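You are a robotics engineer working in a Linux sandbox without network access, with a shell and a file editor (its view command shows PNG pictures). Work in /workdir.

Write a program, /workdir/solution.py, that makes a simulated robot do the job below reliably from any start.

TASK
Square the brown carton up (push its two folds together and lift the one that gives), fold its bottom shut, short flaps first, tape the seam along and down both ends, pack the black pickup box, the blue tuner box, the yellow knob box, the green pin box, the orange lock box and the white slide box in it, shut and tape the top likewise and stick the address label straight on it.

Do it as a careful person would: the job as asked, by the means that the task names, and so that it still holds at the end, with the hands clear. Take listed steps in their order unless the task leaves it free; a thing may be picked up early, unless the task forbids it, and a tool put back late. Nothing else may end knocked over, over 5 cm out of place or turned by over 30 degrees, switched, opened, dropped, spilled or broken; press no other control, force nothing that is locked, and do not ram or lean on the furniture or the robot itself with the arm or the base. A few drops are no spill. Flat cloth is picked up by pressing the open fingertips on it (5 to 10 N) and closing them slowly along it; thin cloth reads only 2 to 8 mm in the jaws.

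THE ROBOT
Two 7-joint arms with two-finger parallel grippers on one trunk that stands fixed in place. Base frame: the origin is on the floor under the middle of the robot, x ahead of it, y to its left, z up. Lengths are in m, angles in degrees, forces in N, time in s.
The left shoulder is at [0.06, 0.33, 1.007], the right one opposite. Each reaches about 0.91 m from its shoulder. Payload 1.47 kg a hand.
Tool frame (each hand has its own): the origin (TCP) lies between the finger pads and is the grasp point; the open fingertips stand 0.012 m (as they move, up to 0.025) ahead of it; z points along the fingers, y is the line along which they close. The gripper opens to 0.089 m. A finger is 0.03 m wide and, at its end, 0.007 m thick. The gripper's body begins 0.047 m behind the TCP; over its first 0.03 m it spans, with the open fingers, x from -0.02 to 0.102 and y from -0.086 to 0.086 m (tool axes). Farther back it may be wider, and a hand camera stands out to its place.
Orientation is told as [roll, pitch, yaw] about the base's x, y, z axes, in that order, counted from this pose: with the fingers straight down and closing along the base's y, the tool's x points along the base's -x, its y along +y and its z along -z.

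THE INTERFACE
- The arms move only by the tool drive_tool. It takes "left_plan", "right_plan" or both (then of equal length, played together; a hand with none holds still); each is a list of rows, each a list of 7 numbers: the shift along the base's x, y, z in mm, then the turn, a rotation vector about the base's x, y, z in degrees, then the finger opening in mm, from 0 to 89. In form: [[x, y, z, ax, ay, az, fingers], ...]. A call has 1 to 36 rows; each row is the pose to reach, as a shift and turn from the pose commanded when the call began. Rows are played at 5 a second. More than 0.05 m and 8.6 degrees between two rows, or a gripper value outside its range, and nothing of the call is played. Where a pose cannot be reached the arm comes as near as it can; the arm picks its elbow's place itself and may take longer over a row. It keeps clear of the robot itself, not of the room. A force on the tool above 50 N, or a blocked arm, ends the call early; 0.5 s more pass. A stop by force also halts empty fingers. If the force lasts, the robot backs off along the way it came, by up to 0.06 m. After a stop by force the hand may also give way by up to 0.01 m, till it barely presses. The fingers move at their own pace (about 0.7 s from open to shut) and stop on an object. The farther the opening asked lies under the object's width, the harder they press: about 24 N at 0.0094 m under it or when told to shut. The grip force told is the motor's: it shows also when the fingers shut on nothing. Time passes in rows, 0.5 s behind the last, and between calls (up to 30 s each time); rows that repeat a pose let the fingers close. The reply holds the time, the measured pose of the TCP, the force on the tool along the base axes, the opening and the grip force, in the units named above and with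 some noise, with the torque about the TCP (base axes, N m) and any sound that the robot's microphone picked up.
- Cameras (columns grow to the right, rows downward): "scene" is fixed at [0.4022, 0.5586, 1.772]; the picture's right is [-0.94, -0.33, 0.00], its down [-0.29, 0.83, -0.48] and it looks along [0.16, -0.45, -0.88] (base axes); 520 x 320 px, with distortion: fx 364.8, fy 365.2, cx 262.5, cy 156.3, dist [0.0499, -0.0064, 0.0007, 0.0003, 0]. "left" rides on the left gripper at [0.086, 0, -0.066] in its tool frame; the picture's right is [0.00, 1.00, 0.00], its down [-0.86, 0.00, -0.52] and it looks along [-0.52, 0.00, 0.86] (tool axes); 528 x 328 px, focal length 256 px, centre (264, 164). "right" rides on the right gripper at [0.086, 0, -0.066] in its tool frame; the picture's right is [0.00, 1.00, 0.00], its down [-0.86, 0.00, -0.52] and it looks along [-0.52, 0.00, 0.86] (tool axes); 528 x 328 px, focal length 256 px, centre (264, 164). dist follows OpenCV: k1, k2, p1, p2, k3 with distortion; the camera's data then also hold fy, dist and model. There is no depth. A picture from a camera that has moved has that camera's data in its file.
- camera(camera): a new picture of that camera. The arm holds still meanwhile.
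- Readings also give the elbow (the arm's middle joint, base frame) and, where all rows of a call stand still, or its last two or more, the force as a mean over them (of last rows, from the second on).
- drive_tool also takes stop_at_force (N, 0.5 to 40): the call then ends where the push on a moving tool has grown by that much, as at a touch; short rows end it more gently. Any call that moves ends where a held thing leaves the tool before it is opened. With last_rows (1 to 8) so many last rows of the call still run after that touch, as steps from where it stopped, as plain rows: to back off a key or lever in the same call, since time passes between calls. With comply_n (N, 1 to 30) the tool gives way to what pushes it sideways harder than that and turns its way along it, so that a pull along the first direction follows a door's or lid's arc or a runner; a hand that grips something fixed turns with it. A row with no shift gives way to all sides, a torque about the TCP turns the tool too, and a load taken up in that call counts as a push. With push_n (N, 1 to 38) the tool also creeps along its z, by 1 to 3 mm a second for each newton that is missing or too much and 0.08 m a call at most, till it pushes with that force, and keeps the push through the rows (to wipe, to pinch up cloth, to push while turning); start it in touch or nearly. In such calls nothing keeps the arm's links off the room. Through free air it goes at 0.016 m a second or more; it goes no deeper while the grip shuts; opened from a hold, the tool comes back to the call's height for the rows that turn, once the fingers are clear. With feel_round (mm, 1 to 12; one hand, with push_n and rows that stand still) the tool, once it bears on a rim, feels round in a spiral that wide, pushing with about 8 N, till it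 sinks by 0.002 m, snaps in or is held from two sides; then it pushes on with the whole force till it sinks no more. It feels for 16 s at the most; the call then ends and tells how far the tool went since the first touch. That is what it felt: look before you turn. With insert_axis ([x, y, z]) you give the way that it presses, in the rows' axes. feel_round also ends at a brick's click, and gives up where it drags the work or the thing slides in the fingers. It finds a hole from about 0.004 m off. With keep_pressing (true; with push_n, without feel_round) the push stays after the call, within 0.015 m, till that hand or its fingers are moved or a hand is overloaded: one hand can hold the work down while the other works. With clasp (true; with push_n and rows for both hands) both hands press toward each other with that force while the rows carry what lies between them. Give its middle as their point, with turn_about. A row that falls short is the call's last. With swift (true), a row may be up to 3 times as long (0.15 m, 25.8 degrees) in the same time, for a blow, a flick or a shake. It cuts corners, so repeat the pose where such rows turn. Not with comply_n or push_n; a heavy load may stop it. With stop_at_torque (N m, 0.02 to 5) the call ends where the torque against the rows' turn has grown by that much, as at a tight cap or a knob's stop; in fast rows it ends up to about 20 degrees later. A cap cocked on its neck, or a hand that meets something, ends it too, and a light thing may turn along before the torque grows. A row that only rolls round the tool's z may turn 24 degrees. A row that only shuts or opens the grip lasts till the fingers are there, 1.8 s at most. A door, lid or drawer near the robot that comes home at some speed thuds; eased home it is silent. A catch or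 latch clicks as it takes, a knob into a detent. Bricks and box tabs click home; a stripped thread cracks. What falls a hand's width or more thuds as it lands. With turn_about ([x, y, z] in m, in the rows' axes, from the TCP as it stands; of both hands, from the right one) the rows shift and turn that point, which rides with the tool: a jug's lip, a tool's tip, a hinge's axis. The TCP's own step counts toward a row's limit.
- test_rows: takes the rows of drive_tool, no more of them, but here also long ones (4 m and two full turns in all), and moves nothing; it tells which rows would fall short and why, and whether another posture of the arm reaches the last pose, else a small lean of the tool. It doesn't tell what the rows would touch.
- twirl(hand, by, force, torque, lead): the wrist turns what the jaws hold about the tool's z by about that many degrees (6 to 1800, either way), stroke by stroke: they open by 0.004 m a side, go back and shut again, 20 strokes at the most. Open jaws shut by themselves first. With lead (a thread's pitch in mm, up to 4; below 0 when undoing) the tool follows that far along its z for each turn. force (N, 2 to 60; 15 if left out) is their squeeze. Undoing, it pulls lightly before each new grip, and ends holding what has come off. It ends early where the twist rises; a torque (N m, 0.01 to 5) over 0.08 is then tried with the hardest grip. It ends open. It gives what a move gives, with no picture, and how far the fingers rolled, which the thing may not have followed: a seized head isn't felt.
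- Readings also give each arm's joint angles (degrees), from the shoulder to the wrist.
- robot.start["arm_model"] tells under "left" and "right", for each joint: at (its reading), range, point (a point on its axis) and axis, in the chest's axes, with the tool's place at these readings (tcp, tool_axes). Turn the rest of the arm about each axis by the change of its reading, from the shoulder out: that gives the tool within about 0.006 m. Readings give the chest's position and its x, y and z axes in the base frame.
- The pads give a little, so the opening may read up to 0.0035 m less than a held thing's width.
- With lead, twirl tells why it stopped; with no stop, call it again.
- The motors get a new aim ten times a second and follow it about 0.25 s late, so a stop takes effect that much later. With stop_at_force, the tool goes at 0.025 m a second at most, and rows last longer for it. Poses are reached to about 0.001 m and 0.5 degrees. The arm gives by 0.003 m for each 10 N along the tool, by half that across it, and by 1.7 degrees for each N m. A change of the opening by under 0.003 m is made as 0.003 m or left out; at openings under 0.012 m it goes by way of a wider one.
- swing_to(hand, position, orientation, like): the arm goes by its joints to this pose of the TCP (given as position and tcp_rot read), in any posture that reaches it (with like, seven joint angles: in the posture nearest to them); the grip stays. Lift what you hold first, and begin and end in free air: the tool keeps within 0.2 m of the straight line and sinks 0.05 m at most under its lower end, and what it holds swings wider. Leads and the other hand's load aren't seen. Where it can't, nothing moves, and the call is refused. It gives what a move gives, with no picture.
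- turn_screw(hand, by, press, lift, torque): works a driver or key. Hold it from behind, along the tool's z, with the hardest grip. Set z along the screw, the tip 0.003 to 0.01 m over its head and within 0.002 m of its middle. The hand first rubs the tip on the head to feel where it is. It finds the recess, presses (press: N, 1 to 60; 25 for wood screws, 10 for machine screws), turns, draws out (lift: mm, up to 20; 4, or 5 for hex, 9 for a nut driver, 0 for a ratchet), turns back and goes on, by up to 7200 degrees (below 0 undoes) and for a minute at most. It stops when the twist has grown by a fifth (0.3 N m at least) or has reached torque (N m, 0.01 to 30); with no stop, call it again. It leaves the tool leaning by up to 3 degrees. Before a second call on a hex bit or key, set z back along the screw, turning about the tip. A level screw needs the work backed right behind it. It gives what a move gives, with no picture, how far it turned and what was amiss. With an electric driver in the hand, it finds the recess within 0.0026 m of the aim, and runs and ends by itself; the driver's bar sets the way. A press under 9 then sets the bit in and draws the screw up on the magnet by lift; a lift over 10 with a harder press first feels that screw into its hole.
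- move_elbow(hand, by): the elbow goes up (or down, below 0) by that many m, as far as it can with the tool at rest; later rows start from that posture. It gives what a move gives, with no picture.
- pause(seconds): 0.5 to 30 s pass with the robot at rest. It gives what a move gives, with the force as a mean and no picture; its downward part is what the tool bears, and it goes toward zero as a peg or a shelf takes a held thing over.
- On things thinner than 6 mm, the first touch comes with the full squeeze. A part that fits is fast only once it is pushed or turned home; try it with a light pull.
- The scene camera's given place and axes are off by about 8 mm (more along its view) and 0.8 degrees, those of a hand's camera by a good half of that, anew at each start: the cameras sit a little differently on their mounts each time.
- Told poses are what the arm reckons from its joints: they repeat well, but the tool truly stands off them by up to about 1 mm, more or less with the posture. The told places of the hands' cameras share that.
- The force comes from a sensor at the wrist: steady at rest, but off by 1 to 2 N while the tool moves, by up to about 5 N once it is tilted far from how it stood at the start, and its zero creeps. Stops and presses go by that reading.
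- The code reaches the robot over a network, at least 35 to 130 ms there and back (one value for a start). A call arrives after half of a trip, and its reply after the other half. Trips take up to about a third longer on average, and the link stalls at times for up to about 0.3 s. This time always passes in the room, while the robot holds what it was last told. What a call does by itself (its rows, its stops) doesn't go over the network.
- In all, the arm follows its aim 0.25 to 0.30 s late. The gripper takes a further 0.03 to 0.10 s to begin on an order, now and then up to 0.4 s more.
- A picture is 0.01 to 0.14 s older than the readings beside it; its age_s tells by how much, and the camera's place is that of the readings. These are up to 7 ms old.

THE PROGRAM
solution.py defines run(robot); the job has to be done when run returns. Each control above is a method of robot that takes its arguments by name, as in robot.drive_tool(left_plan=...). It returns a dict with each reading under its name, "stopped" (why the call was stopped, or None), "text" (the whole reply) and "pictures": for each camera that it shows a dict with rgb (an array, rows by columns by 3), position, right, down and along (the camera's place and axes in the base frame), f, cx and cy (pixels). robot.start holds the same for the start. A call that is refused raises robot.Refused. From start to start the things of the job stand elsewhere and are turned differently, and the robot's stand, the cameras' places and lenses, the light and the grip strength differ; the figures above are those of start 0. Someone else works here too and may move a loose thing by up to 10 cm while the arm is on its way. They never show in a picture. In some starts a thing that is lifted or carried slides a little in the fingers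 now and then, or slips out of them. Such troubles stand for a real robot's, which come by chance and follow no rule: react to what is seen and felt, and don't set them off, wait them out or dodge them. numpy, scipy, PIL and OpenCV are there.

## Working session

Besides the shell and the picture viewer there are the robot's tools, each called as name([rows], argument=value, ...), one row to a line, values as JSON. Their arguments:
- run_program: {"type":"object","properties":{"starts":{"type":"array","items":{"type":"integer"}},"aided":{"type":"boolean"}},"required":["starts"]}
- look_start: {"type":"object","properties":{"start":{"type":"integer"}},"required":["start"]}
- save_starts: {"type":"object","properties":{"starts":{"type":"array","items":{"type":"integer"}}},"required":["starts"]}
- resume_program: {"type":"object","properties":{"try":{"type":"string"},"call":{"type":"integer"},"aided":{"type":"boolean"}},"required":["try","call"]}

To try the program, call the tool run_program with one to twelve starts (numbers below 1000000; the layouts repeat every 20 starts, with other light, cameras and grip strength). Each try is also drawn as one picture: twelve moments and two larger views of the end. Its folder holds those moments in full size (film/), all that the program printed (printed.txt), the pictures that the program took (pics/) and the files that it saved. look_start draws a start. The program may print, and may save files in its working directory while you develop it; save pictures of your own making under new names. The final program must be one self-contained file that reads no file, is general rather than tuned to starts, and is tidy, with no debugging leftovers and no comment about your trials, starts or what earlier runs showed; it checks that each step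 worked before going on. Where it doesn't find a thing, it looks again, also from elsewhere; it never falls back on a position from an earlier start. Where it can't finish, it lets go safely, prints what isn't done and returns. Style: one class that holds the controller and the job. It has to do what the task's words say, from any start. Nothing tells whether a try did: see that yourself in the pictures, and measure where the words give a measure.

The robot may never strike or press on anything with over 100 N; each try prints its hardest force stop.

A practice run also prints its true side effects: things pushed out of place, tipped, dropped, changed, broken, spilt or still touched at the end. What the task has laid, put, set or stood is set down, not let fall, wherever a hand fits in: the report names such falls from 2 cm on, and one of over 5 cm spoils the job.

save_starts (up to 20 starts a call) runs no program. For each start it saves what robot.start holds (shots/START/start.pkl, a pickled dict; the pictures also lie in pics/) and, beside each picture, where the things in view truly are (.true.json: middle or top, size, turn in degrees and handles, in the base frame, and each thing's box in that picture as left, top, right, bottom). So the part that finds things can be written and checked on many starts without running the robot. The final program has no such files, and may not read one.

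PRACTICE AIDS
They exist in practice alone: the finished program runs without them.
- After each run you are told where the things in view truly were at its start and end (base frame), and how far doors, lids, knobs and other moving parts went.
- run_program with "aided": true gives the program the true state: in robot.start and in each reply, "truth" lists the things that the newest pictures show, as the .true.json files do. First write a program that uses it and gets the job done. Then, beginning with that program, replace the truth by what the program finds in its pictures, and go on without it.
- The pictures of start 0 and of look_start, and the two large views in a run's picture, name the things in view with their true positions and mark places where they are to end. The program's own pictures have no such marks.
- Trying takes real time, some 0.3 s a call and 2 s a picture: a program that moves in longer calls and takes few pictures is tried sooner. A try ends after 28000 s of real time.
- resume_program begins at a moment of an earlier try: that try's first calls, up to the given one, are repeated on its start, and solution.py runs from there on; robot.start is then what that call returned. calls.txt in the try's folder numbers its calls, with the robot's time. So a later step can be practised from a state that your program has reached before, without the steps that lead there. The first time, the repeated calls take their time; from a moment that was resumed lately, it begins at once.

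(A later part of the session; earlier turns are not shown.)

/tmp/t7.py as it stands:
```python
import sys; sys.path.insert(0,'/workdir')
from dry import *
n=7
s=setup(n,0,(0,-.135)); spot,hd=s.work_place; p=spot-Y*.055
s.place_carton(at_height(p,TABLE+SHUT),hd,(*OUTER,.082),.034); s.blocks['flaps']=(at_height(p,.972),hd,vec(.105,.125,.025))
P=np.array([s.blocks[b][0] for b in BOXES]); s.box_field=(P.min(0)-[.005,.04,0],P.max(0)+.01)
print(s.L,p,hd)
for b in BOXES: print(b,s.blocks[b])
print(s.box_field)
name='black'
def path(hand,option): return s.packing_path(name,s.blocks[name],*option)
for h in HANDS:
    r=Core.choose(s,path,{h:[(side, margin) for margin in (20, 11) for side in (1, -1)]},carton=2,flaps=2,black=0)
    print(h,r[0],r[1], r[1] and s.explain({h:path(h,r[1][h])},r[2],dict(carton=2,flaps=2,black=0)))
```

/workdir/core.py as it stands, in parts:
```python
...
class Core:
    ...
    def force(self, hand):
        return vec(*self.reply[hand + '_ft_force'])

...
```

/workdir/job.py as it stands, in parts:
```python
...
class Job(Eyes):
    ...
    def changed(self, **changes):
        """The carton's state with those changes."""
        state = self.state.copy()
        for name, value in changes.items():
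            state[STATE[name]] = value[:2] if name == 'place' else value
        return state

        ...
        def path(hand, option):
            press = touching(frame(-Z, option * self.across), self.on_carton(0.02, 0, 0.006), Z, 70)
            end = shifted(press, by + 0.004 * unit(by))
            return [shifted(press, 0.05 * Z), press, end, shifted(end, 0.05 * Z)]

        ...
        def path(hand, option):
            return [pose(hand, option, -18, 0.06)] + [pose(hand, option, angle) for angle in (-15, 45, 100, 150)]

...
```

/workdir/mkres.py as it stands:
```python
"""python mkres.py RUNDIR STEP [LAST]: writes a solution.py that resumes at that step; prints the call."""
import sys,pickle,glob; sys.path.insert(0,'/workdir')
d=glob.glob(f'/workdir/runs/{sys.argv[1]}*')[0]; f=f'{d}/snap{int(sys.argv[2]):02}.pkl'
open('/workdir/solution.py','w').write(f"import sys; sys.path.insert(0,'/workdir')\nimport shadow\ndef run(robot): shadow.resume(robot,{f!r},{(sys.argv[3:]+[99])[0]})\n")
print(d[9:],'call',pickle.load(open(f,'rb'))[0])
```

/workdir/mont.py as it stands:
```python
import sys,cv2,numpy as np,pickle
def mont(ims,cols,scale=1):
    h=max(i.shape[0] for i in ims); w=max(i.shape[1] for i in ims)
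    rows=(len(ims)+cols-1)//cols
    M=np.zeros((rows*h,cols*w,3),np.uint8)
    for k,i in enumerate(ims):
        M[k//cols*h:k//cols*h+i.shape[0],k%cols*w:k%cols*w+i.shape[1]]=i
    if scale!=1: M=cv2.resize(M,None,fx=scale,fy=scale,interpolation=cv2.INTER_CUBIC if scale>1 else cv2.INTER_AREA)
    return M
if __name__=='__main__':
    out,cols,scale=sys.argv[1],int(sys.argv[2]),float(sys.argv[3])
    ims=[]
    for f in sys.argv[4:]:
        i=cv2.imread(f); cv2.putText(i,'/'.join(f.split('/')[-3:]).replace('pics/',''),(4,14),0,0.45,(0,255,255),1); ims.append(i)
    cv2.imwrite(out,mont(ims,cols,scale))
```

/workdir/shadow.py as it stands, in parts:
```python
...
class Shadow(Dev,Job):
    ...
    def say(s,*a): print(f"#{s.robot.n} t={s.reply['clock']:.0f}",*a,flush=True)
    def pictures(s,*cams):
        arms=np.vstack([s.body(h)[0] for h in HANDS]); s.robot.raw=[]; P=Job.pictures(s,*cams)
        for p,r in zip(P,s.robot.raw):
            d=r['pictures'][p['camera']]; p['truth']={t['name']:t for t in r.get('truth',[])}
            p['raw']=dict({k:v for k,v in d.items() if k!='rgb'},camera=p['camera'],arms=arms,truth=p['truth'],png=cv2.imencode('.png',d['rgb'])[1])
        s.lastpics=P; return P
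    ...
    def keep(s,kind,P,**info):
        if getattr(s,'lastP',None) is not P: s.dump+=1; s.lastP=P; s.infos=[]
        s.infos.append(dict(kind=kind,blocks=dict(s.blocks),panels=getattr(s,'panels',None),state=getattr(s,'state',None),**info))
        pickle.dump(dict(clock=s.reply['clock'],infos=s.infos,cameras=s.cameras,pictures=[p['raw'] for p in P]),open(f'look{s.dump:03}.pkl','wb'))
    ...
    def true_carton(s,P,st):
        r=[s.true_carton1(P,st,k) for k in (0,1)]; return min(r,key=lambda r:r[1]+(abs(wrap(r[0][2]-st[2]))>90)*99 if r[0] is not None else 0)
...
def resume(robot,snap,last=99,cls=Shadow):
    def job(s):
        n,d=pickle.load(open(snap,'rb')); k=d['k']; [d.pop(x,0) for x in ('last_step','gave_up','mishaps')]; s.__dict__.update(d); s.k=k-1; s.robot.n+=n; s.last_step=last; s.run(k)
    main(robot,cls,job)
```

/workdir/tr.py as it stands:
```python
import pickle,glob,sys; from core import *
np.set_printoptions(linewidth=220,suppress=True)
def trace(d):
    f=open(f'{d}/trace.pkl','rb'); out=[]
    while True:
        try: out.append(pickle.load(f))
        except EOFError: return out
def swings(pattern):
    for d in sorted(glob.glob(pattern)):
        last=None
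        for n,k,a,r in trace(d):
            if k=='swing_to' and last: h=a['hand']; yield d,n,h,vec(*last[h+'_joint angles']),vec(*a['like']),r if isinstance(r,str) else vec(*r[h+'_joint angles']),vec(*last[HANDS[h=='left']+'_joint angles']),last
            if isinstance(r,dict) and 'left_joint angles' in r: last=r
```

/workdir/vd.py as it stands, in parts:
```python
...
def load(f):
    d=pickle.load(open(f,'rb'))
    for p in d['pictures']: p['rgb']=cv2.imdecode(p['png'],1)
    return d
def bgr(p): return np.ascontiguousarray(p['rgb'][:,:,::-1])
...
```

```bash
cd /workdir && cat t7.py; python t7.py runs/093_start48 1017 1040 | cut -c1-260; python t7.py runs/093_start51 489 497 | cut -c1-260; cat vd.py
```

```text
from tr import *
T=trace(sys.argv[1]); a,b=int(sys.argv[2]),int(sys.argv[3]); k0=T[0][0]
for n,k,A,r in T:
    if a<=n<=b and k!='camera' and not isinstance(r,str):
        hs=[h for h in HANDS if h+'_plan' in A or A.get('hand')==h or h in sys.argv[4:]] or HANDS
        print(n,k[:2],r['clock'],*[f"{h[0]} {np.round(A[h+'_plan'][-1][:3]).astype(int) if h+'_plan' in A else ''} p{np.round(1000*vec(*r[h+'_position'])).astype(int)} r{np.round(r[h+'_tcp_rot']).astype(int)} F{vec(*r[h+'_ft_force'])} w{1000*r[h+'_grip_width']:.1f}/{r[h+'_grip_force']:.0f}" for h in hs],*[l[:60] for l in r['text'].split('\n') if l.startswith(('heard','stopped'))])
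1018 sw 1591.6 l  p[ 680  -74 1000] r[-35   0   5] F[ 0.8 -0.2  0.4] w0.0/23
1019 sw 1593.2 r  p[ 488 -285 1084] r[  2 -19  60] F[0.9 1.6 0.4] w0.0/22
1020 sw 1594.6 r  p[ 484 -311 1001] r[  0 -25  75] F[0.7 1.3 0.7] w0.0/23
1021 dr 1596.0 l [0 0 0] p[ 679  -73 1000] r[-35   0   6] F[ 0.6 -0.3  0. ] w0.0/23 r [0 1 1] p[ 483 -309 1003] r[  0 -25  75] F[0.9 1.5 0.4] w0.0/22
1025 dr 1598.4 l [  0   0 -60] p[680 -72 940] r[-35   0   6] F[0.8 0.  0.5] w0.0/22 r [  0   0 -60] p[ 484 -309  943] r[  0 -25  75] F[0.7 1.4 0.7] w0.0/23
1026 dr 1606.2 l [-103   23    0] p[576 -50 940] r[-35   0   5] F[ 0.  -0.1 -0.1] w0.0/23 r [100 -26   0] p[ 584 -335  943] r[  0 -25  75] F[-0.2  0.6  0.5] w0.0/23
1027 dr 1614.0 l [-91 -44   0] p[485 -94 940] r[-35   0   5] F[ 1.2 -0.2 -0.3] w0.0/23 r [94 42  0] p[ 678 -302  944] r[  0 -24  75] F[-2.  -9.6  1.9] w0.0/22
1028 dr 1615.2 l [-6 -6  0] p[ 479 -100  940] r[-35   0   5] F[ 0.7 -0.4  0.1] w0.0/23 r [6 7 0] p[ 684 -302  946] r[  0 -24  74] F[ -3.  -16.3   4.5] w0.0/22
1029 dr 1616.9 l [-6 10 60] p[ 473  -89 1000] r[-35   0   5] F[ 0.2 -0.4  0. ] w0.0/22 r [  6 -10  60] p[ 690 -295 1003] r[  0 -25  75] F[0.8 1.8 0.1] w0.0/23
1030 sw 1618.2 l  p[ 535  -61 1069] r[-38  10   7] F[ 0.4 -0.1  0. ] w0.0/23
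1031 sw 1619.4 l  p[ 575  -16 1131] r[-42  17   5] F[ 0.7 -0.8 -0.2] w0.0/22
1032 sw 1620.7 r  p[ 589 -264 1112] r[ -2 -15  59] F[0.5 1.2 0.8] w0.0/22
1033 sw 1622.2 r  p[ 483 -277 1165] r[  0 -17  40] F[0.5 1.4 0.3] w0.0/22
1034 dr 1623.6 l [0 0 0] p[ 574  -14 1131] r[-43  18   4] F[ 0.5 -0.4  0.1] w0.0/23 r [0 0 0] p[ 483 -277 1165] r[  0 -17  39] F[0.7 1.2 0.4] w0.0/23
1038 dr 1629.5 l [ 5 21 91] p[ 580    6 1222] r[-42  18   4] F[0.8 0.  0.7] w0.0/23
1039 sw 1631.5 l  p[ 629    6 1132] r[-43  18   9] F[ 0.3 -0.5  0.1] w0.0/23
1040 sw 1632.8 r  p[ 498 -278 1143] r[-28 -10  80] F[-0.1  1.4  0.4] w0.0/23
489 sw 776.0 r  p[ 497 -295 1080] r[ 25   0 -60] F[0.3 1.2 0.1] w0.0/20
490 dr 777.5 l [0 1 0] p[ 569 -235 1071] r[  40    0 -150] F[-0.3 -0.2 -0.1] w0.0/23 r [0 0 0] p[ 496 -295 1080] r[ 25   0 -60] F[0.3 1.2 0.2] w0.0/20
494 dr 780.5 l [  0   0 -60] p[ 570 -234 1014] r[  40    0 -150] F[1.  0.3 4.2] w0.0/22 r [  0   0 -60] p[ 497 -296 1020] r[ 25   0 -60] F[0.4 1.2 0.4] w0.0/21
495 dr 784.0 l [ 56  32 -38] p[ 598 -220 1013] r[  40    0 -150] F[-3.4 -1.9  2.5] w0.0/23 r [-63 -37 -45] p[ 449 -324 1008] r[ 26   0 -60] F[1.8 2.3 1.2] w0.0/20 stopped in row 13 (left hand): the force on the tool changed
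496 dr 786.0 l [-9 17 93] p[ 591 -200 1105] r[  40    0 -150] F[-0.4 -0.1 -0.1] w0.0/23
497 dr 788.0 r [-11  -6  97] p[ 438 -330 1106] r[ 25   0 -60] F[0.7 1.8 0.5] w0.0/20
import pickle,glob,cv2,numpy as np
from mont import mont
def load(f):
    d=pickle.load(open(f,'rb'))
    for p in d['pictures']: p['rgb']=cv2.imdecode(p['png'],1)
    return d
def bgr(p): return np.ascontiguousarray(p['rgb'][:,:,::-1])
import os,sight
from sight import *
def cal(run):
    f=f'{run}/cal.pkl'
    if not os.path.exists(f): 
        P=[develop(p,p['camera'],p['arms']) for p in load(f'{run}/look001.pkl')['pictures']]
        for p in P: p['wood']=wood_colour([q for q in P if q['camera']==p['camera']])
        E=mount_errors(P)
        pickle.dump({c:(E[c],wood_colour([p for p in P if p['camera']==c])) for c in E},open(f,'wb'))
    return pickle.load(open(f,'rb'))
def look(f):
    d=load(f); E=cal(os.path.dirname(f)); P=[develop(p,p['camera'],p['arms']) for p in d['pictures']]
    for p,q in zip(P,d['pictures']): mount(p,E[p['camera']][0]); p['wood']=E[p['camera']][1]; p['truth']=q.get('truth')
    return P,d['infos']
def overlay(p,slabs,scale=2,crop=True,edges=None,im=None):
    c,a,h=slabs; c,a=c[0],a[0]; k,pl,pc=edges or slab_edges(h,.004); pts=c[k]+np.einsum('mij,mj->mi',a[k],pl); seen=in_view(p,pts[None],(c,a,h))[0]
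    im=cv2.resize(np.uint8(255*(bgr(p)/255)**.7) if im is None else im,None,fx=scale,fy=scale,interpolation=cv2.INTER_CUBIC); u=(project(p,pts)+.5)*scale-.5
    for x,y in u[seen].round().astype(int): im[y,x]=(255,255,0)
    if crop:
        x0,y0=np.clip(u.min(0)-20,0,None).astype(int); x1,y1=np.clip(u.max(0)+20,30,None).astype(int); im=im[y0:y1,x0:x1]
    return im if im.size else np.zeros((8,8,3),np.uint8)
def dump(f):
    """Pictures and infos of a shadow dump, and an Eyes in the state it had."""
    from job import Job
    d=load(f); s=Job.__new__(Job); s.cameras=d['cameras']
    P=s.corrected([develop(p,p['camera'],p['arms']) for p in d['pictures']])
    for p,q in zip(P,d['pictures']): p['truth']=q['truth']
    return P,d['infos'],s
def restore(s,i):
    s.blocks=dict(i['blocks']); s.panels=i['panels']; s.state=i['state']; s.fallen=set(); return s
def crop(p,point,r=.06,size=120,mask=None):
    u=project(p,point); k=p['f']*r/np.linalg.norm(point-p['place']); M=np.float32([[size/2/k,0,size/2-u[0]*size/2/k],[0,size/2/k,size/2-u[1]*size/2/k]])
    im=bgr(p).copy()
    if mask is not None: im[mask>0]=(255,0,255)
    im[~p['clear']]//=2
    return cv2.warpAffine(im,M,(size,size),flags=cv2.INTER_CUBIC)
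```

View /workdir/runs/093_start51/film.png

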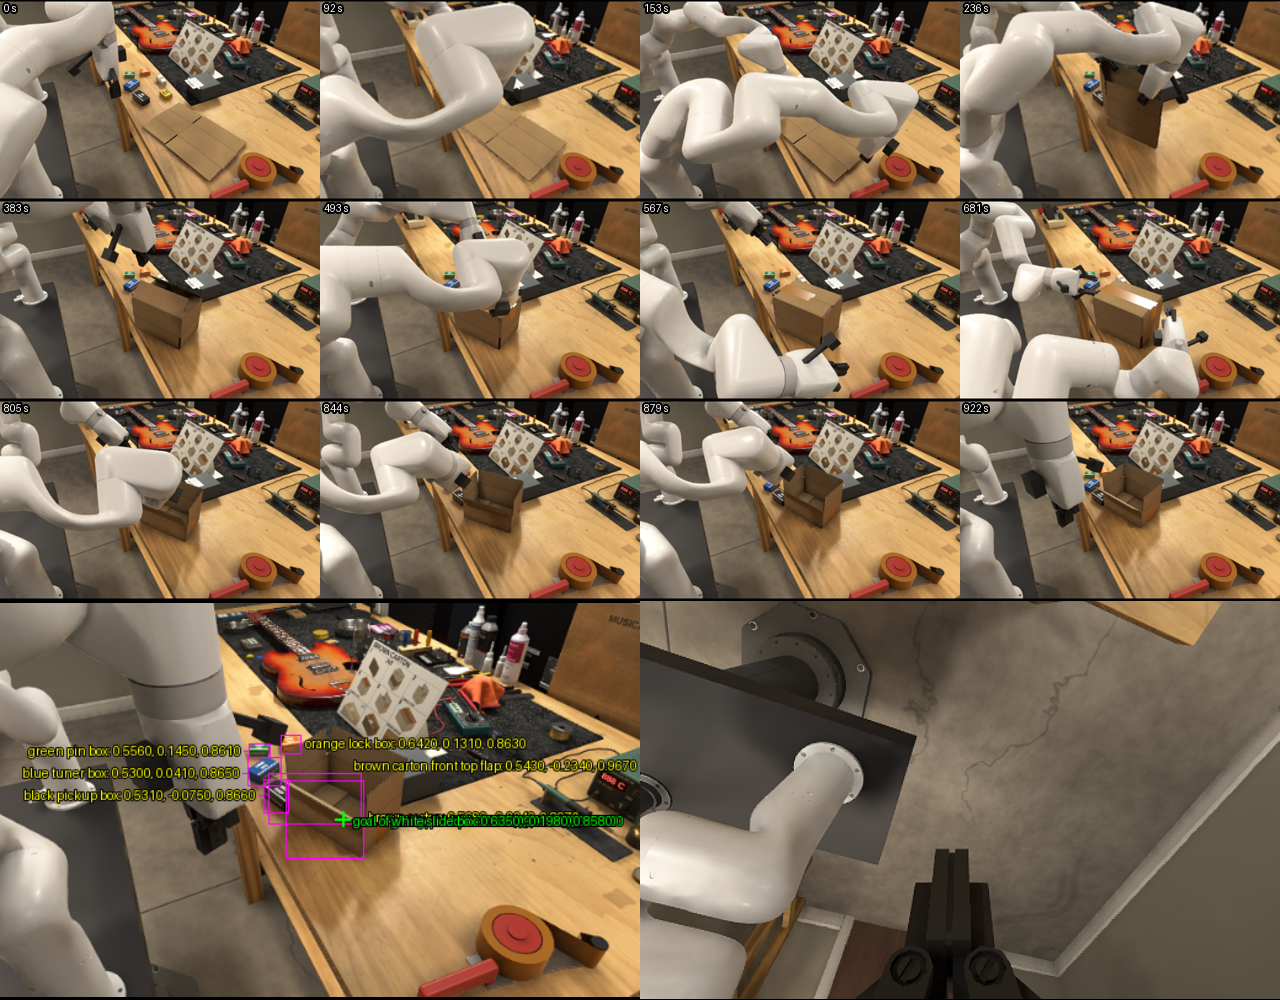

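```bash
cd /workdir && cat mont.py; cat > t30.py <<'E'
from vd import *
import sys
ims=[]
for a in sys.argv[2:]:
    d=load(f'runs/{sys.argv[1]}/look{int(a):03}.pkl')
    for p in d['pictures'][:3]: ims.append(cv2.resize(np.uint8(255*(bgr(p)/255)**.8),(440,272)))
    while len(ims)%3: ims.append(ims[-1]*0)
cv2.imwrite('m.png',np.vstack([np.hstack(ims[i:i+3]) for i in range(0,len(ims),3)]))
E
python t30.py 093_start48 95 96 98 99; grep -ah -A1 'STEP 13' runs/09[0-3]*/log.txt | grep -a bend | cut -c1-70 | sort | uniq -c; grep -ah -A8 'STEP 25' runs/09[0-3]*/log.txt | grep -a 'turn_carton\| carton \[' | cut -c1-110
```

```text
import sys,cv2,numpy as np,pickle
def mont(ims,cols,scale=1):
    h=max(i.shape[0] for i in ims); w=max(i.shape[1] for i in ims)
    rows=(len(ims)+cols-1)//cols
    M=np.zeros((rows*h,cols*w,3),np.uint8)
    for k,i in enumerate(ims):
        M[k//cols*h:k//cols*h+i.shape[0],k%cols*w:k%cols*w+i.shape[1]]=i
    if scale!=1: M=cv2.resize(M,None,fx=scale,fy=scale,interpolation=cv2.INTER_CUBIC if scale>1 else cv2.INTER_AREA)
    return M
if __name__=='__main__':
    out,cols,scale=sys.argv[1],int(sys.argv[2]),float(sys.argv[3])
    ims=[]
    for f in sys.argv[4:]:
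        i=cv2.imread(f); cv2.putText(i,'/'.join(f.split('/')[-3:]).replace('pics/',''),(4,14),0,0.45,(0,255,255),1); ims.append(i)
    cv2.imwrite(out,mont(ims,cols,scale))
      1    bend_long_flaps: [(-0.03, 30.0, 1.0), (-0.03, 25.0, -1.0)] cost 1.5
      1    bend_long_flaps: [(-0.03, 30.0, 1.0), (-0.03, 25.0, -1.0)] cost 1.6
      1    bend_long_flaps: [(-0.03, 30.0, 1.0), (-0.03, 25.0, 1.0)] cost 2.1 
      1    bend_long_flaps: [(-0.03, 30.0, 1.0), (-0.03, 35.0, -1.0)] cost 1.7
      1    bend_long_flaps: [(-0.03, 30.0, 1.0), (-0.03, 35.0, 1.0)] cost 1.8 
      1    bend_long_flaps: [(-0.03, 40.0, 1.0), (-0.03, 25.0, -1.0)] cost 1.7
   turn_carton: [(-25, 35, 90), (-25, 35, 180)] cost 1.4 L 0.7 R 0.7 gap 211
#839 t=1365  d75 carton [ 0.5  14.    0.13  0.5 ] [ 533 -266 -109   94   90   90   90   90    0    1] err [2 4
#846 t=1376  d76 carton [0.49 1.  ] [ 532 -268 -109   91   90   90   90   90    0    1] err [1 2 0 0 0 0 0 0] 
   turn_carton: [(-25, 35, 0), (-45, 25, 0)] cost 1.1 L 0.7 R 0.4 gap 225
#946 t=1532  d89 carton [0.53 1.  ] [ 591 -253  -60   92   90   90   90   90    0    1] err [0 0 0 0 0 0 0 0] 
   turn_carton: [(-25, 35, 90), (-45, 25, 0)] cost 1.0 L 0.7 R 0.3 gap 219
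#1037 t=1624  d96 carton [ 0.56 14.    0.2   0.56] [ 652 -172  -93   93   90   90   90   90    0    1] err [ 0
#1045 t=1636  d97 carton [0.53 1.  ] [ 652 -171  -93   92   90   90   90   90    0    1] err [ 0  1 -1  3  0  
   turn_carton: [(-25, 35, 90), (-45, 25, 180)] cost 1.3 L 0.7 R 0.6 gap 187
#850 t=1382  d77 carton [0.48 1.  ] [ 525 -245  -71   92   90   90   90   90    0    1] err [ 1 -2  0  2  0  0
   turn_carton: [(-25, 35, 90), (-45, 25, 180)] cost 1.3 L 0.8 R 0.5 gap 186
#914 t=1437  d89 carton [0.57 1.  ] [ 518 -289  -71   89   90   90   90   90    0    1] err [ 1 -1  0 -1  0  0
```

View /workdir/m.png

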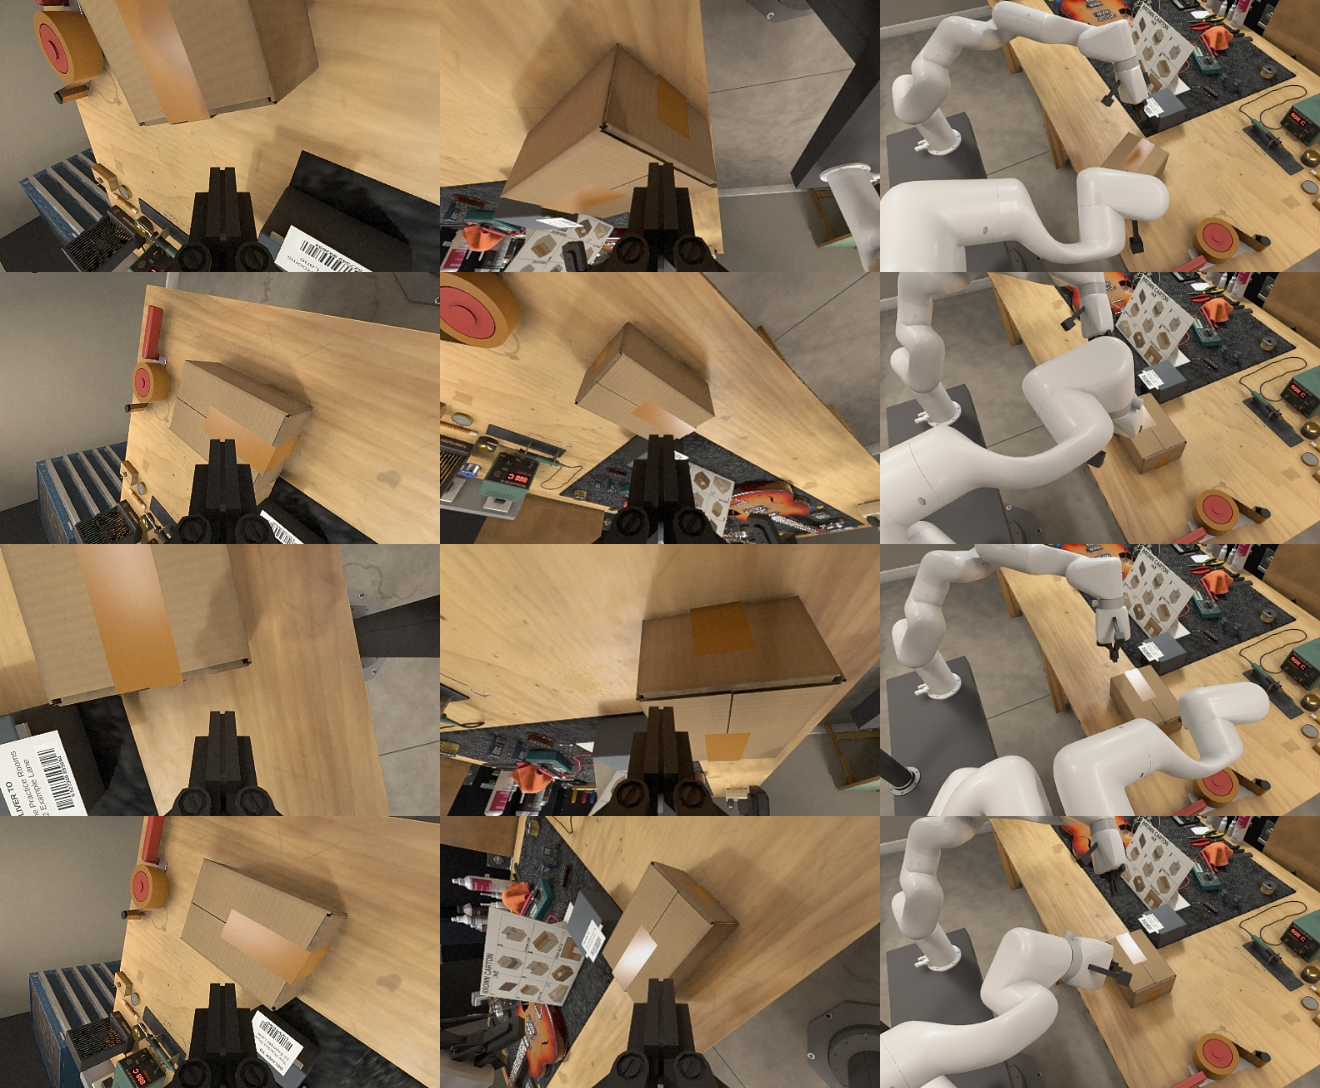

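```bash
cd /workdir && python mkres.py 093_start44 25 26 && cat > solution.py <<'E'
import sys; sys.path.insert(0,'/workdir')
import shadow
from shadow import *
class T(Shadow):
    def both(s,pose,values,**o):
        if len(values)<20: return Shadow.both(s,pose,values,**o)
        for k in range(0,25,3):
            Shadow.both(s,pose,values[k:k+3],**o)
            F=[s.force(h).round(1) for h in HANDS]
            P=s.pictures(*CAMERAS); st=s.changed(heading=s.work_place[1]+180-values[min(k+2,24)][0]-180); t,res=s.true_carton(P,st)
            s.keep('x',P)
            s.say('seg',round(values[min(k+2,24)][0]),'want',round(st[2]),None if t is None else (t[:3]*[1000,1000,1]).round(),round(res),F)
        raise KeyboardInterrupt
def run(robot): shadow.resume(robot,'/workdir/runs/093_start44/snap25.pkl',26,T)
E
```

```text
runs/093_start44 call 818
```

resume_program(try="runs/093_start44", call=818, aided=true)

```text
start 44: the program ran to its end; ended at 1363 s after 44 calls; force stops 0; side effects: sh carton right is still touched; sh carton left is still touched; picture: runs/094_start44/film.png
truly, at the start (base frame, m): brown carton middle [0.415, -0.218, 0.852], turned -70.0 degrees; black pickup box middle [0.377, 0.11, 0.866], turned 156.0 degrees; brown carton inside top [0.378, -0.232, 0.923], turned -70.0 degrees; blue tuner box middle [0.533, -0.01, 0.865], turned 62.0 degrees; yellow knob box middle [0.433, 0.01, 0.863], turned -52.0 degrees; green pin box middle [0.353, -0.003, 0.861], turned 13.0 degrees; orange lock box middle [0.408, 0.211, 0.863], turned -30.0 degrees; white slide box middle [0.505, 0.215, 0.865], turned 128.0 degrees; address label middle [0.62, -0.111, 0.932], turned -90.0 degrees; brown carton left bottom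 flap middle [0.33, -0.212, 0.858], turned to 0.0 degrees (shut 90.0, open 0.0); brown carton front bottom flap middle [0.338, -0.247, 0.852], turned to 0.0 degrees (shut 90.0, open 0.0); brown carton left wall middle [0.403, -0.185, 0.858], turned to 2.0 degrees (shut 90.0, open 0.0); brown carton back bottom flap middle [0.387, -0.378, 0.861], turned to 0.0 degrees (shut 90.0, open 0.0); brown carton back wall middle [0.463, -0.35, 0.861], turned to 178.0 degrees (shut 90.0, open 0.0); brown carton left top flap middle [0.475, -0.159, 0.858], turned to 0.0 degrees (shut 90.0, open 0.0); brown carton front top flap middle [0.491, -0.19, 0.852], turned to 0.0 degrees (shut 90.0, open 0.0)
truly, at the end (base frame, m): brown carton middle [0.554, -0.268, 0.897], turned -75.0 degrees; address label middle [0.62, -0.111, 0.932], turned -90.0 degrees; brown carton right wall middle [0.512, -0.391, 0.897], turned to 88.7 degrees (shut 90.0, open 0.0); brown carton right top flap middle [0.502, -0.356, 0.939], turned to 89.9 degrees (shut 90.0, open 0.0); brown carton left wall middle [0.457, -0.184, 0.897], turned to 88.7 degrees (shut 90.0, open 0.0); brown carton left top flap middle [0.467, -0.219, 0.939], turned to 89.9 degrees (shut 90.0, open 0.0); brown carton front top flap middle [0.519, -0.277, 0.943], turned to 90.2 degrees (shut 90.0, open 0.0); brown carton back top flap middle [0.45, -0.298, 0.943], turned to 90.0 degrees (shut 90.0, open 0.0); brown carton back wall middle [0.415, -0.307, 0.897], turned to 91.3 degrees (shut 90.0, open 0.0); red tape gun middle [0.494, -0.584, 0.879], turned 3.0 degrees; label feeder middle [0.673, -0.111, 0.893], turned -90.0 degrees; cored solder wire middle [0.876, -0.349, 0.851], turned -87.0 degrees; soldering iron middle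 [0.935, -0.378, 0.889], turned -90.0 degrees; soldering iron cradle middle [0.935, -0.398, 0.873], turned -90.0 degrees; tip tinner tin middle [0.92, -0.56, 0.855], turned -90.0 degrees; output jack socket middle [0.91, -0.643, 0.883], turned -90.0 degrees
truly, parts that move: brown carton left bottom flap turns from 90 (shut) to 0 (open) degrees: 0 at the start, -0.3 to 142.1 on the way, 89.7 at the end; brown carton front bottom flap turns from 90 (shut) to 0 (open) degrees: 0 at the start, 0 to 90.3 on the way, 90 at the end; brown carton left wall turns from 90 (shut) to 0 (open) degrees: 2 at the start, 2 to 135 on the way, 88.7 at the end; brown carton back bottom flap turns from 90 (shut) to 0 (open) degrees: 0 at the start, -2.5 to 90.4 on the way, 90 at the end; brown carton back wall turns from 90 (shut) to 0 (open) degrees: 178 at the start, 45 to 178 on the way, 91.3 at the end; brown carton left top flap turns from 90 (shut) to 0 (open) degrees: 0 at the start, -0.3 to 147.3 on the way, 89.9 at the end; brown carton front top flap turns from 90 (shut) to 0 (open) degrees: 0 at the start, -79.5 to 90.3 on the way, 90.2 at the end; brown carton back top flap turns from 90 (shut) to 0 (open) degrees: 0 at the start, -76.4 to 90.3 on the way, 90 at the end
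paused mishaps 0 call 862 t=1363 real 32 cpu 3
```

```bash
cd /workdir && cat runs/094*/log.txt | cut -c1-200; ls runs/094*/ | head -20; python t30.py 094_start44 77 79 81 83
```

```text
#818 t=1329 STEP 25 give the carton a quarter turn
   turn_carton: [(-25, 35, 90), (-25, 35, 180)] cost 1.4 L 0.7 R 0.7 gap 211
#825 t=1337  d74 there True [ 0.44  0.43 -0.28  0.43 -0.1  -0.1 ] true off [-2 -2 -1  0  0  0  0  0]
#830 t=1342 seg 83 want -155 [ 461. -298. -158.] 1 [array([ 1.8, -0.7,  0.6]), array([-2.6, -1.2, -1. ])]
#834 t=1345 seg 72 want -144 [ 462. -299. -146.] 1 [array([ 1.9, -0.4,  1.7]), array([-2.5, -1.5, -1.4])]
#838 t=1347 seg 60 want -132 [ 464. -300. -135.] 1 [array([1.2, 0.4, 0.2]), array([-2.8, -1.8, -0.4])]
#842 t=1350 seg 49 want -121 [ 473. -301. -126.] 1 [array([1.2, 0. , 0.9]), array([-2.9, -2.3, -1.2])]
#846 t=1353 seg 38 want -110 [ 480. -300. -117.] 1 [array([0.9, 1.1, 0.9]), array([-3.4, -3.9,  0.8])]
#850 t=1356 seg 26 want -98 [ 483. -298. -104.] 1 [array([0.6, 4.1, 1.4]), array([-2. , -6. ,  0.6])]
#854 t=1359 seg 15 want -87 [ 484. -294.  -91.] 1 [array([0.3, 2.2, 1.2]), array([-1.4, -4.3, -0.5])]
#858 t=1361 seg 4 want -76 [ 484. -289.  -79.] 1 [array([-0.1,  0.2,  0.9]), array([-1.4, -2.7, -1. ])]
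#862 t=1363 seg 0 want -72 [ 484. -288.  -75.] 2 [array([ 0.1, -0.5,  0.8]), array([-1.9, -2.1, -0.8])]
#862 t=1363 paused
calls.txt
film
film.png
log.txt
look074.pkl
look075.pkl
look076.pkl
look077.pkl
look078.pkl
look079.pkl
look080.pkl
look081.pkl
look082.pkl
look083.pkl
pics
printed.txt
snap25.pkl
solution.py
trace.pkl
```

View /workdir/m.png

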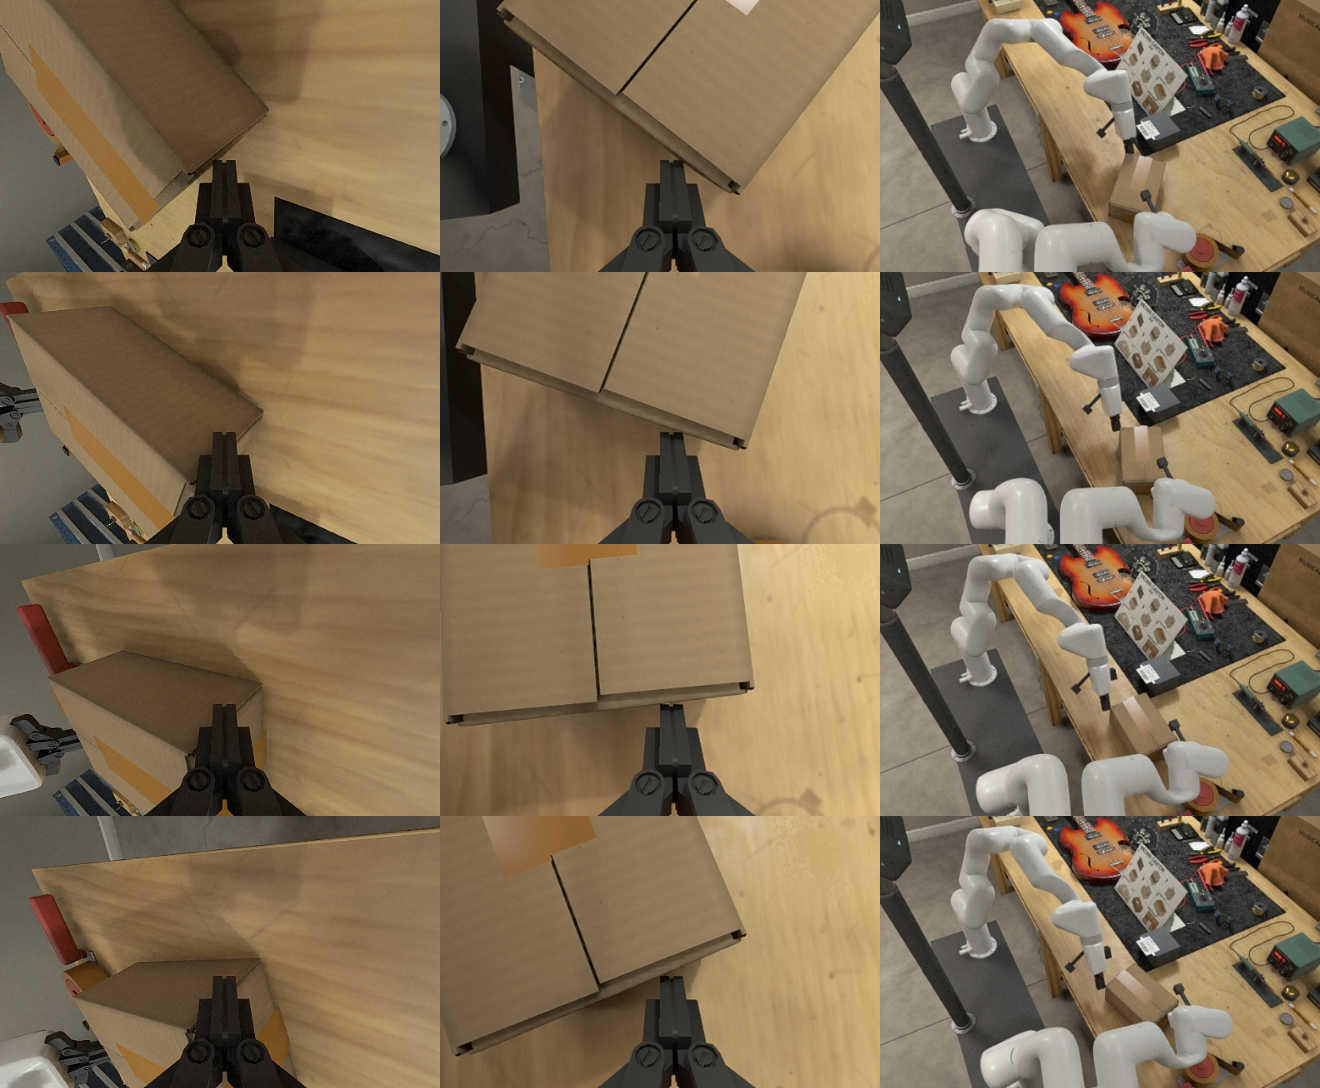

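```bash
cd /workdir && grep -a -n 'STEP\|Could\|refused' runs/093_start50/log.txt | sed -n '16,50p' | cut -c1-150; grep -a -A16 'STEP 28' runs/093_start53/log.txt | cut -c1-170;  grep -a -A16 'STEP 28' runs/093_start53/log.txt | grep -a w0 | rev | cut -c1-120 | rev
```

```text
113:#498 t=807 STEP 15 pack the blue box
120:Could not pack the blue box: a thing slipped out of the fingers
123:   refused left [  -5.   22.   41.   79.   31.   76. -150.] it found no way there; nothing moved
125:   refused left [  -5.   22.   41.   79.   31.   76. -150.] it found no way there; nothing moved
127:   refused left [  -5.   22.   41.   79.   31.   76. -150.] it found no way there; nothing moved
129:   refused left [ -17.   28.   60.   80.   20.   73. -144.] it found no way there; nothing moved
131:   refused left [ -17.   28.   60.   80.   20.   73. -144.] it found no way there; nothing moved
133:   refused left [ -17.   28.   60.   80.   20.   73. -144.] it found no way there; nothing moved
144:#579 t=926 STEP 16 pack the yellow box
150:#604 t=972 STEP 17 pack the green box
156:#627 t=1014 STEP 18 pack the orange box
162:#652 t=1056 STEP 19 pack the white box
168:#673 t=1094 STEP 20 fold the short top flaps
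173:#698 t=1136 STEP 21 fold the long top flaps
178:#735 t=1195 STEP 22 tape the top from one end
189:#780 t=1264 STEP 23 put the tape gun back
198:#808 t=1307 STEP 24 give the carton a quarter turn
203:#828 t=1344 STEP 25 give the carton a quarter turn
208:#850 t=1382 STEP 26 tape the top from the other end
219:#895 t=1450 STEP 27 put the tape gun back
228:#923 t=1491 STEP 28 take the label
232:[-0.4  2.8] w0.4 [0.3 4.1] w0.4 [-0.5  3.1] w0.4 [0.1 4. ] w0.4 [0.4 4.7] w0.4 [-0.4  3.6] w0.4 [-0.3  3. ] w0.4 [0.1 3.3] w0.4 [0.6 2.8] w0.4 [0.
239:[0.4 4.6] w0.4 [-0.7  3.5] w0.4 [-0.2  3.2] w0.4 [-0.1  3.8] w0.4 [0.3 4.1] w0.4 [-0.7  3.1] w0.4 [0.2 4.1] w0.4 [-0.6  4.3] w0.4 [-0.6  4.6] w0.4
246:[-0.2  3.5] w0.4 [-0.1  4.1] w0.4 [-0.6  2.6] w0.4 [-0.5  4. ] w0.4 [0.9 4.8] w0.4 [0.5 3.1] w0.4 [-0.9  4.6] w0.4 [0.9 3.1] w0.4 [-0.4  3.9] w0.4
253:[0.2 4.1] w0.4 [-0.4  4.2] w0.4 #1675 t=2612 STEP 29 stick the label on
256:Could not stick the label on: the carton is not where it was
267:#1729 t=2685 STEP 30 smooth the label
274:#1806 t=2786 STEP 99 clear the hands
#982 t=1534 STEP 28 take the label
   look: [(25, 50, 90), (25, 50, 0)] cost 0.6 L 0.3 R 0.3 gap 302
#989 t=1542  d99 label [0.84 0.72] err [-0.8  0.1 -0.4] 0.3 at [ 0.669 -0.111] 0
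   take_label: [(0.0, 0.015, 1.0)] cost 0.7 L 0.0 R 0.7 gap 116
[-0.3  4.6] w0.4 [0.1 3.3] w0.4 [0.3 2.9] w0.4 [-0.7  4.4] w0.4 [0.4 4.4] w0.4 [0.6 2.7] w0.4 [-0.9  4.2] w0.4 [0.6 4.2] w0.4 [0.9 3.9] w0.4 [-0.9  2.5] w0.4 [0.2 3.1] w0
#1201 t=1844 RECOVER
   look: [(25, 50, 90), (25, 50, -90)] cost 0.8 L 0.3 R 0.5 gap 297
#1212 t=1858  d100 carton [0.57 1.  ] [ 518 -289  -71   89   90   90   90   90    0    1] err [ 0 -1  0 -1  0  0  2  2] 
   look: [(25, 50, 90), (25, 50, 0)] cost 0.6 L 0.3 R 0.3 gap 302
#1219 t=1865  d101 label [0.84 0.72] err [-1.6  0.3  0.6] 0.2 at [ 0.669 -0.112] 1
   take_label: [(0.0, 0.015, 1.0)] cost 0.8 L 0.0 R 0.8 gap 117
[0.1 4.2] w0.4 [0.7 4. ] w0.4 [0.9 4.6] w0.4 [0.5 4.2] w0.4 [0.  2.7] w0.4 [0.7 3.4] w0.4 [-0.8  3.9] w0.4 [-0.   2.8] w0.4 [0.6 2.6] w0.4 [-0.8  4.1] w0.4 [-0.7  3.7] w0
#1435 t=2168 RECOVER
   look: [(25, 50, 90), (25, 50, -90)] cost 0.8 L 0.3 R 0.5 gap 297
#1446 t=2182  d102 carton [0.59 1.  ] [ 517 -288  -71   90   90   90   90   90    0    1] err [0 0 0 0 0 0 2 2] 
   look: [(25, 50, 90), (25, 50, 0)] cost 0.6 L 0.3 R 0.3 gap 302
#1453 t=2189  d103 label [0.82 0.71] err [-1.   0.2  0.6] 0.4 at [ 0.67  -0.113] 1bash: rev: command not found
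bash: rev: command not found
```

```bash
cd /workdir && grep -a -A28 'STEP 15' runs/093_start50/log.txt | cut -c1-170; grep -a -B8 -A10 'Could not pack the black' runs/093_start53/log.txt | cut -c1-170;  grep -a -B8 -A10 'has slid' runs/093_start53/log.txt | cut -c1-170
```

```text
#498 t=807 STEP 15 pack the blue box
   look: [(25, 50, 90), (25, 50, 90)] cost 1.2 L 0.6 R 0.6 gap 284
#510 t=820  d42 box blue [0.68 0.56] err [ 1.7 -3.   0. ] -0.4 at [0.41  0.166] -88
   carry: [(1, 20)] cost 0.9 L 0.0 R 0.9 gap 91
#515 t=827  d43 is_at blue True [0.63 0.53 3.33 0.47] err [ 1.7 -3.   0. ] -0.4 at [0.41  0.166] -88
   stop: stopped in row 17 (right hand): the held thing left the tool; the commanded pose is now the measured one {'right': (np.float64(39.9), 64.8)} [0.0, 35.3]
   !! a thing slipped out of the fingers q [34.0, -56.0, -48.0, 140.0, 7.0, 78.0, -150.0] [29.0, 2.0, 13.0, 97.0, -6.0, 81.0, 88.0] gap 294 balls 24,18
Could not pack the blue box: a thing slipped out of the fingers
#520 t=840 RECOVER
   look: [(25, 50, 90), (25, 50, 180)] cost 0.8 L 0.5 R 0.3 gap 248
   refused left [  -5.   22.   41.   79.   31.   76. -150.] it found no way there; nothing moved
   travel lacks 20 mm
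   refused left [  -5.   22.   41.   79.   31.   76. -150.] it found no way there; nothing moved
   travel lacks 20 mm
   refused left [  -5.   22.   41.   79.   31.   76. -150.] it found no way there; nothing moved
   look: [(25, 50, 90), (25, 50, 180)] cost 0.7 L 0.4 R 0.3 gap 248
   refused left [ -17.   28.   60.   80.   20.   73. -144.] it found no way there; nothing moved
   travel lacks 20 mm
   refused left [ -17.   28.   60.   80.   20.   73. -144.] it found no way there; nothing moved
   travel lacks 20 mm
   refused left [ -17.   28.   60.   80.   20.   73. -144.] it found no way there; nothing moved
   look: [(25, 50, 0), (25, 50, 180)] cost 0.9 L 0.6 R 0.3 gap 259
#546 t=868  d44 carton [0.52 1.  ] [ 489 -251  -69   91    0    3  -47  -45    0    1] err [ 2 -2  0  0  0  3  0 -3] 
   look: [(0, 65, 90), (0, 80, 0)] cost 1.0 L 0.6 R 0.4 gap 100
#556 t=881 BAD d45 box blue [0.76 0.57] err [ 2.6 -6.5  0. ] -0.1 at [0.431 0.019] -53
   look: [(25, 50, 90), (25, 50, 180)] cost 1.1 L 0.6 R 0.5 gap 264
#567 t=894  d46 box blue [0.61 0.59] err [ 1.4 -3.5  0. ] -0.1 at [0.429 0.021] -53
   carry: [(1, 20)] cost 0.4 L 0.0 R 0.3 gap 58
#571 t=901  d47 is_at blue True [0.53 0.58 3.08 0.56] err [ 1.4 -3.5  0. ] -0.1 at [0.429 0.021] -53
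#530 t=806  d48 there True [ 0.44  0.43  0.2  -1.21  0.43 -0.74] true off [ 1 -1  0 -1 -2  0 -2  2]
   look: [(25, 50, -90), (25, 50, 180)] cost 0.9 L 0.5 R 0.4 gap 168
#546 t=837  d49 carton [0.64 1.  ] [ 488 -297  -68   91    1    0  -48  -43    0    1] err [ 0  1  0  0  1  1 -1 -1] 
#546 t=837 STEP 14 pack the black box
   look: [(25, 50, 180), (25, 50, 180)] cost 0.8 L 0.5 R 0.4 gap 170
#553 t=844  d50 box black [0.43 0.64] err [-0.6 -0.   0. ] -0.3 at [ 0.492 -0.022] -18
   carry: [(1, 20)] cost 0.5 L 0.1 R 0.4 gap 401
#564 t=859  d51 is_at black True [0.6  0.72 0.75 0.04] err [-0.6 -0.   0. ] -0.3 at [ 0.492 -0.022] -18
Could not pack the black box: the box is not between the fingers 68.0
#567 t=867 RECOVER
   look: [(25, 50, 90), (25, 50, 180)] cost 0.8 L 0.4 R 0.3 gap 243
#578 t=881  d52 box black [0.41 0.53] err [-0.8  0.6  0. ] 0.1 at [0.449 0.039] -22
#578 t=881  d52 carton [0.62 1.  ] [ 488 -298  -68   90    0    0  -48  -41    0    1] err [0 1 0 0 0 0 0 1] 
   look: [(25, 50, 90), (25, 50, 180)] cost 1.0 L 0.6 R 0.4 gap 262
#586 t=891  d53 box black [0.45 0.59] err [-0.5  0.2  0. ] 0.7 at [0.449 0.038] -21
   carry: [(1, 11)] cost 1.9 L 0.0 R 1.9 gap 101
#590 t=897  d54 is_at black True [ 0.6   0.68  0.27 -0.87] err [-0.5  0.2  0. ] 0.7 at [0.449 0.038] -21
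#598 t=921 TILTED black pickup box 7
#598 t=921  d55 is_at black True [ 0.57  0.45  0.69 -0.22] err [-2.2  0.2  0. ] 0.2 at [ 0.454 -0.278] 22
#214 t=336  d12 carton [0.58 1.  ] [ 490 -244  -68   90   85   91   47   48    0    0] err [ 0  1  0  0 -2  1 -1  1] 
#214 t=336 STEP 5 tape the bottom from one end
   look: [(25, 50, 180)] cost 0.3 L 0.0 R 0.3 gap 291
#218 t=342  d13 gun [0.78] err [0.7 0.6 0. ] -0.5 at [ 0.562 -0.551] 21
   tape_half: [(30, 1), 0] cost 1.4 L 0.4 R 0.9 gap 55
#232 t=360  d14 there True [ 0.63  0.63 -0.53 -2.13  0.2  -2.12] true off [ 0 -1  0  0  2 -1  1 -1]
#238 t=368  d15 regun [0.76] err [-0.6  1.7  0. ] 0.1 at [ 0.56 -0.55] 21
#243 t=379  d16 seat [0.67] [ 0.5  0.2 11.1 -4.7] w 22.0 err [-0.  -0.3 -0.7]
Could not tape the bottom from one end: the tape gun has slid in the fingers
#243 t=379 RECOVER
#245 t=381  d17 seat [0.66] [ 1.   0.3  9.8 -5.2] w 22.0 err [ 0.2  0.7 -1.8]
#246 t=381  d18 seat [0.66] [ 1.   0.2 10.2 -5. ] w 22.0 err [ 0.   0.6 -1.6]
#248 t=385  d19 seat [0.71] [ 0.7  0.2 11.  -4.7] w 22.0 err [ 0.4  0.  -1.2]
   look: [(25, 50, 0), (25, 50, -90)] cost 0.8 L 0.5 R 0.3 gap 315
#263 t=408  d20 carton [0.6 1. ] [ 487 -234  -68   90   85   92   53   54    0    0] err [ 0  0  0  1 -2  3  0  1] 
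   look: [(25, 50, -90)] cost 0.4 L 0.0 R 0.4 gap 418
#267 t=413  d21 gun [0.75] err [1.2 0.5 0. ] 0.3 at [ 0.562 -0.551] 20
   look: [(25, 50, -90)] cost 0.3 L 0.0 R 0.3 gap 416
#271 t=416  d22 gun [0.75] err [1.  0.6 0. ] 0.3 at [ 0.562 -0.55 ] 20
```

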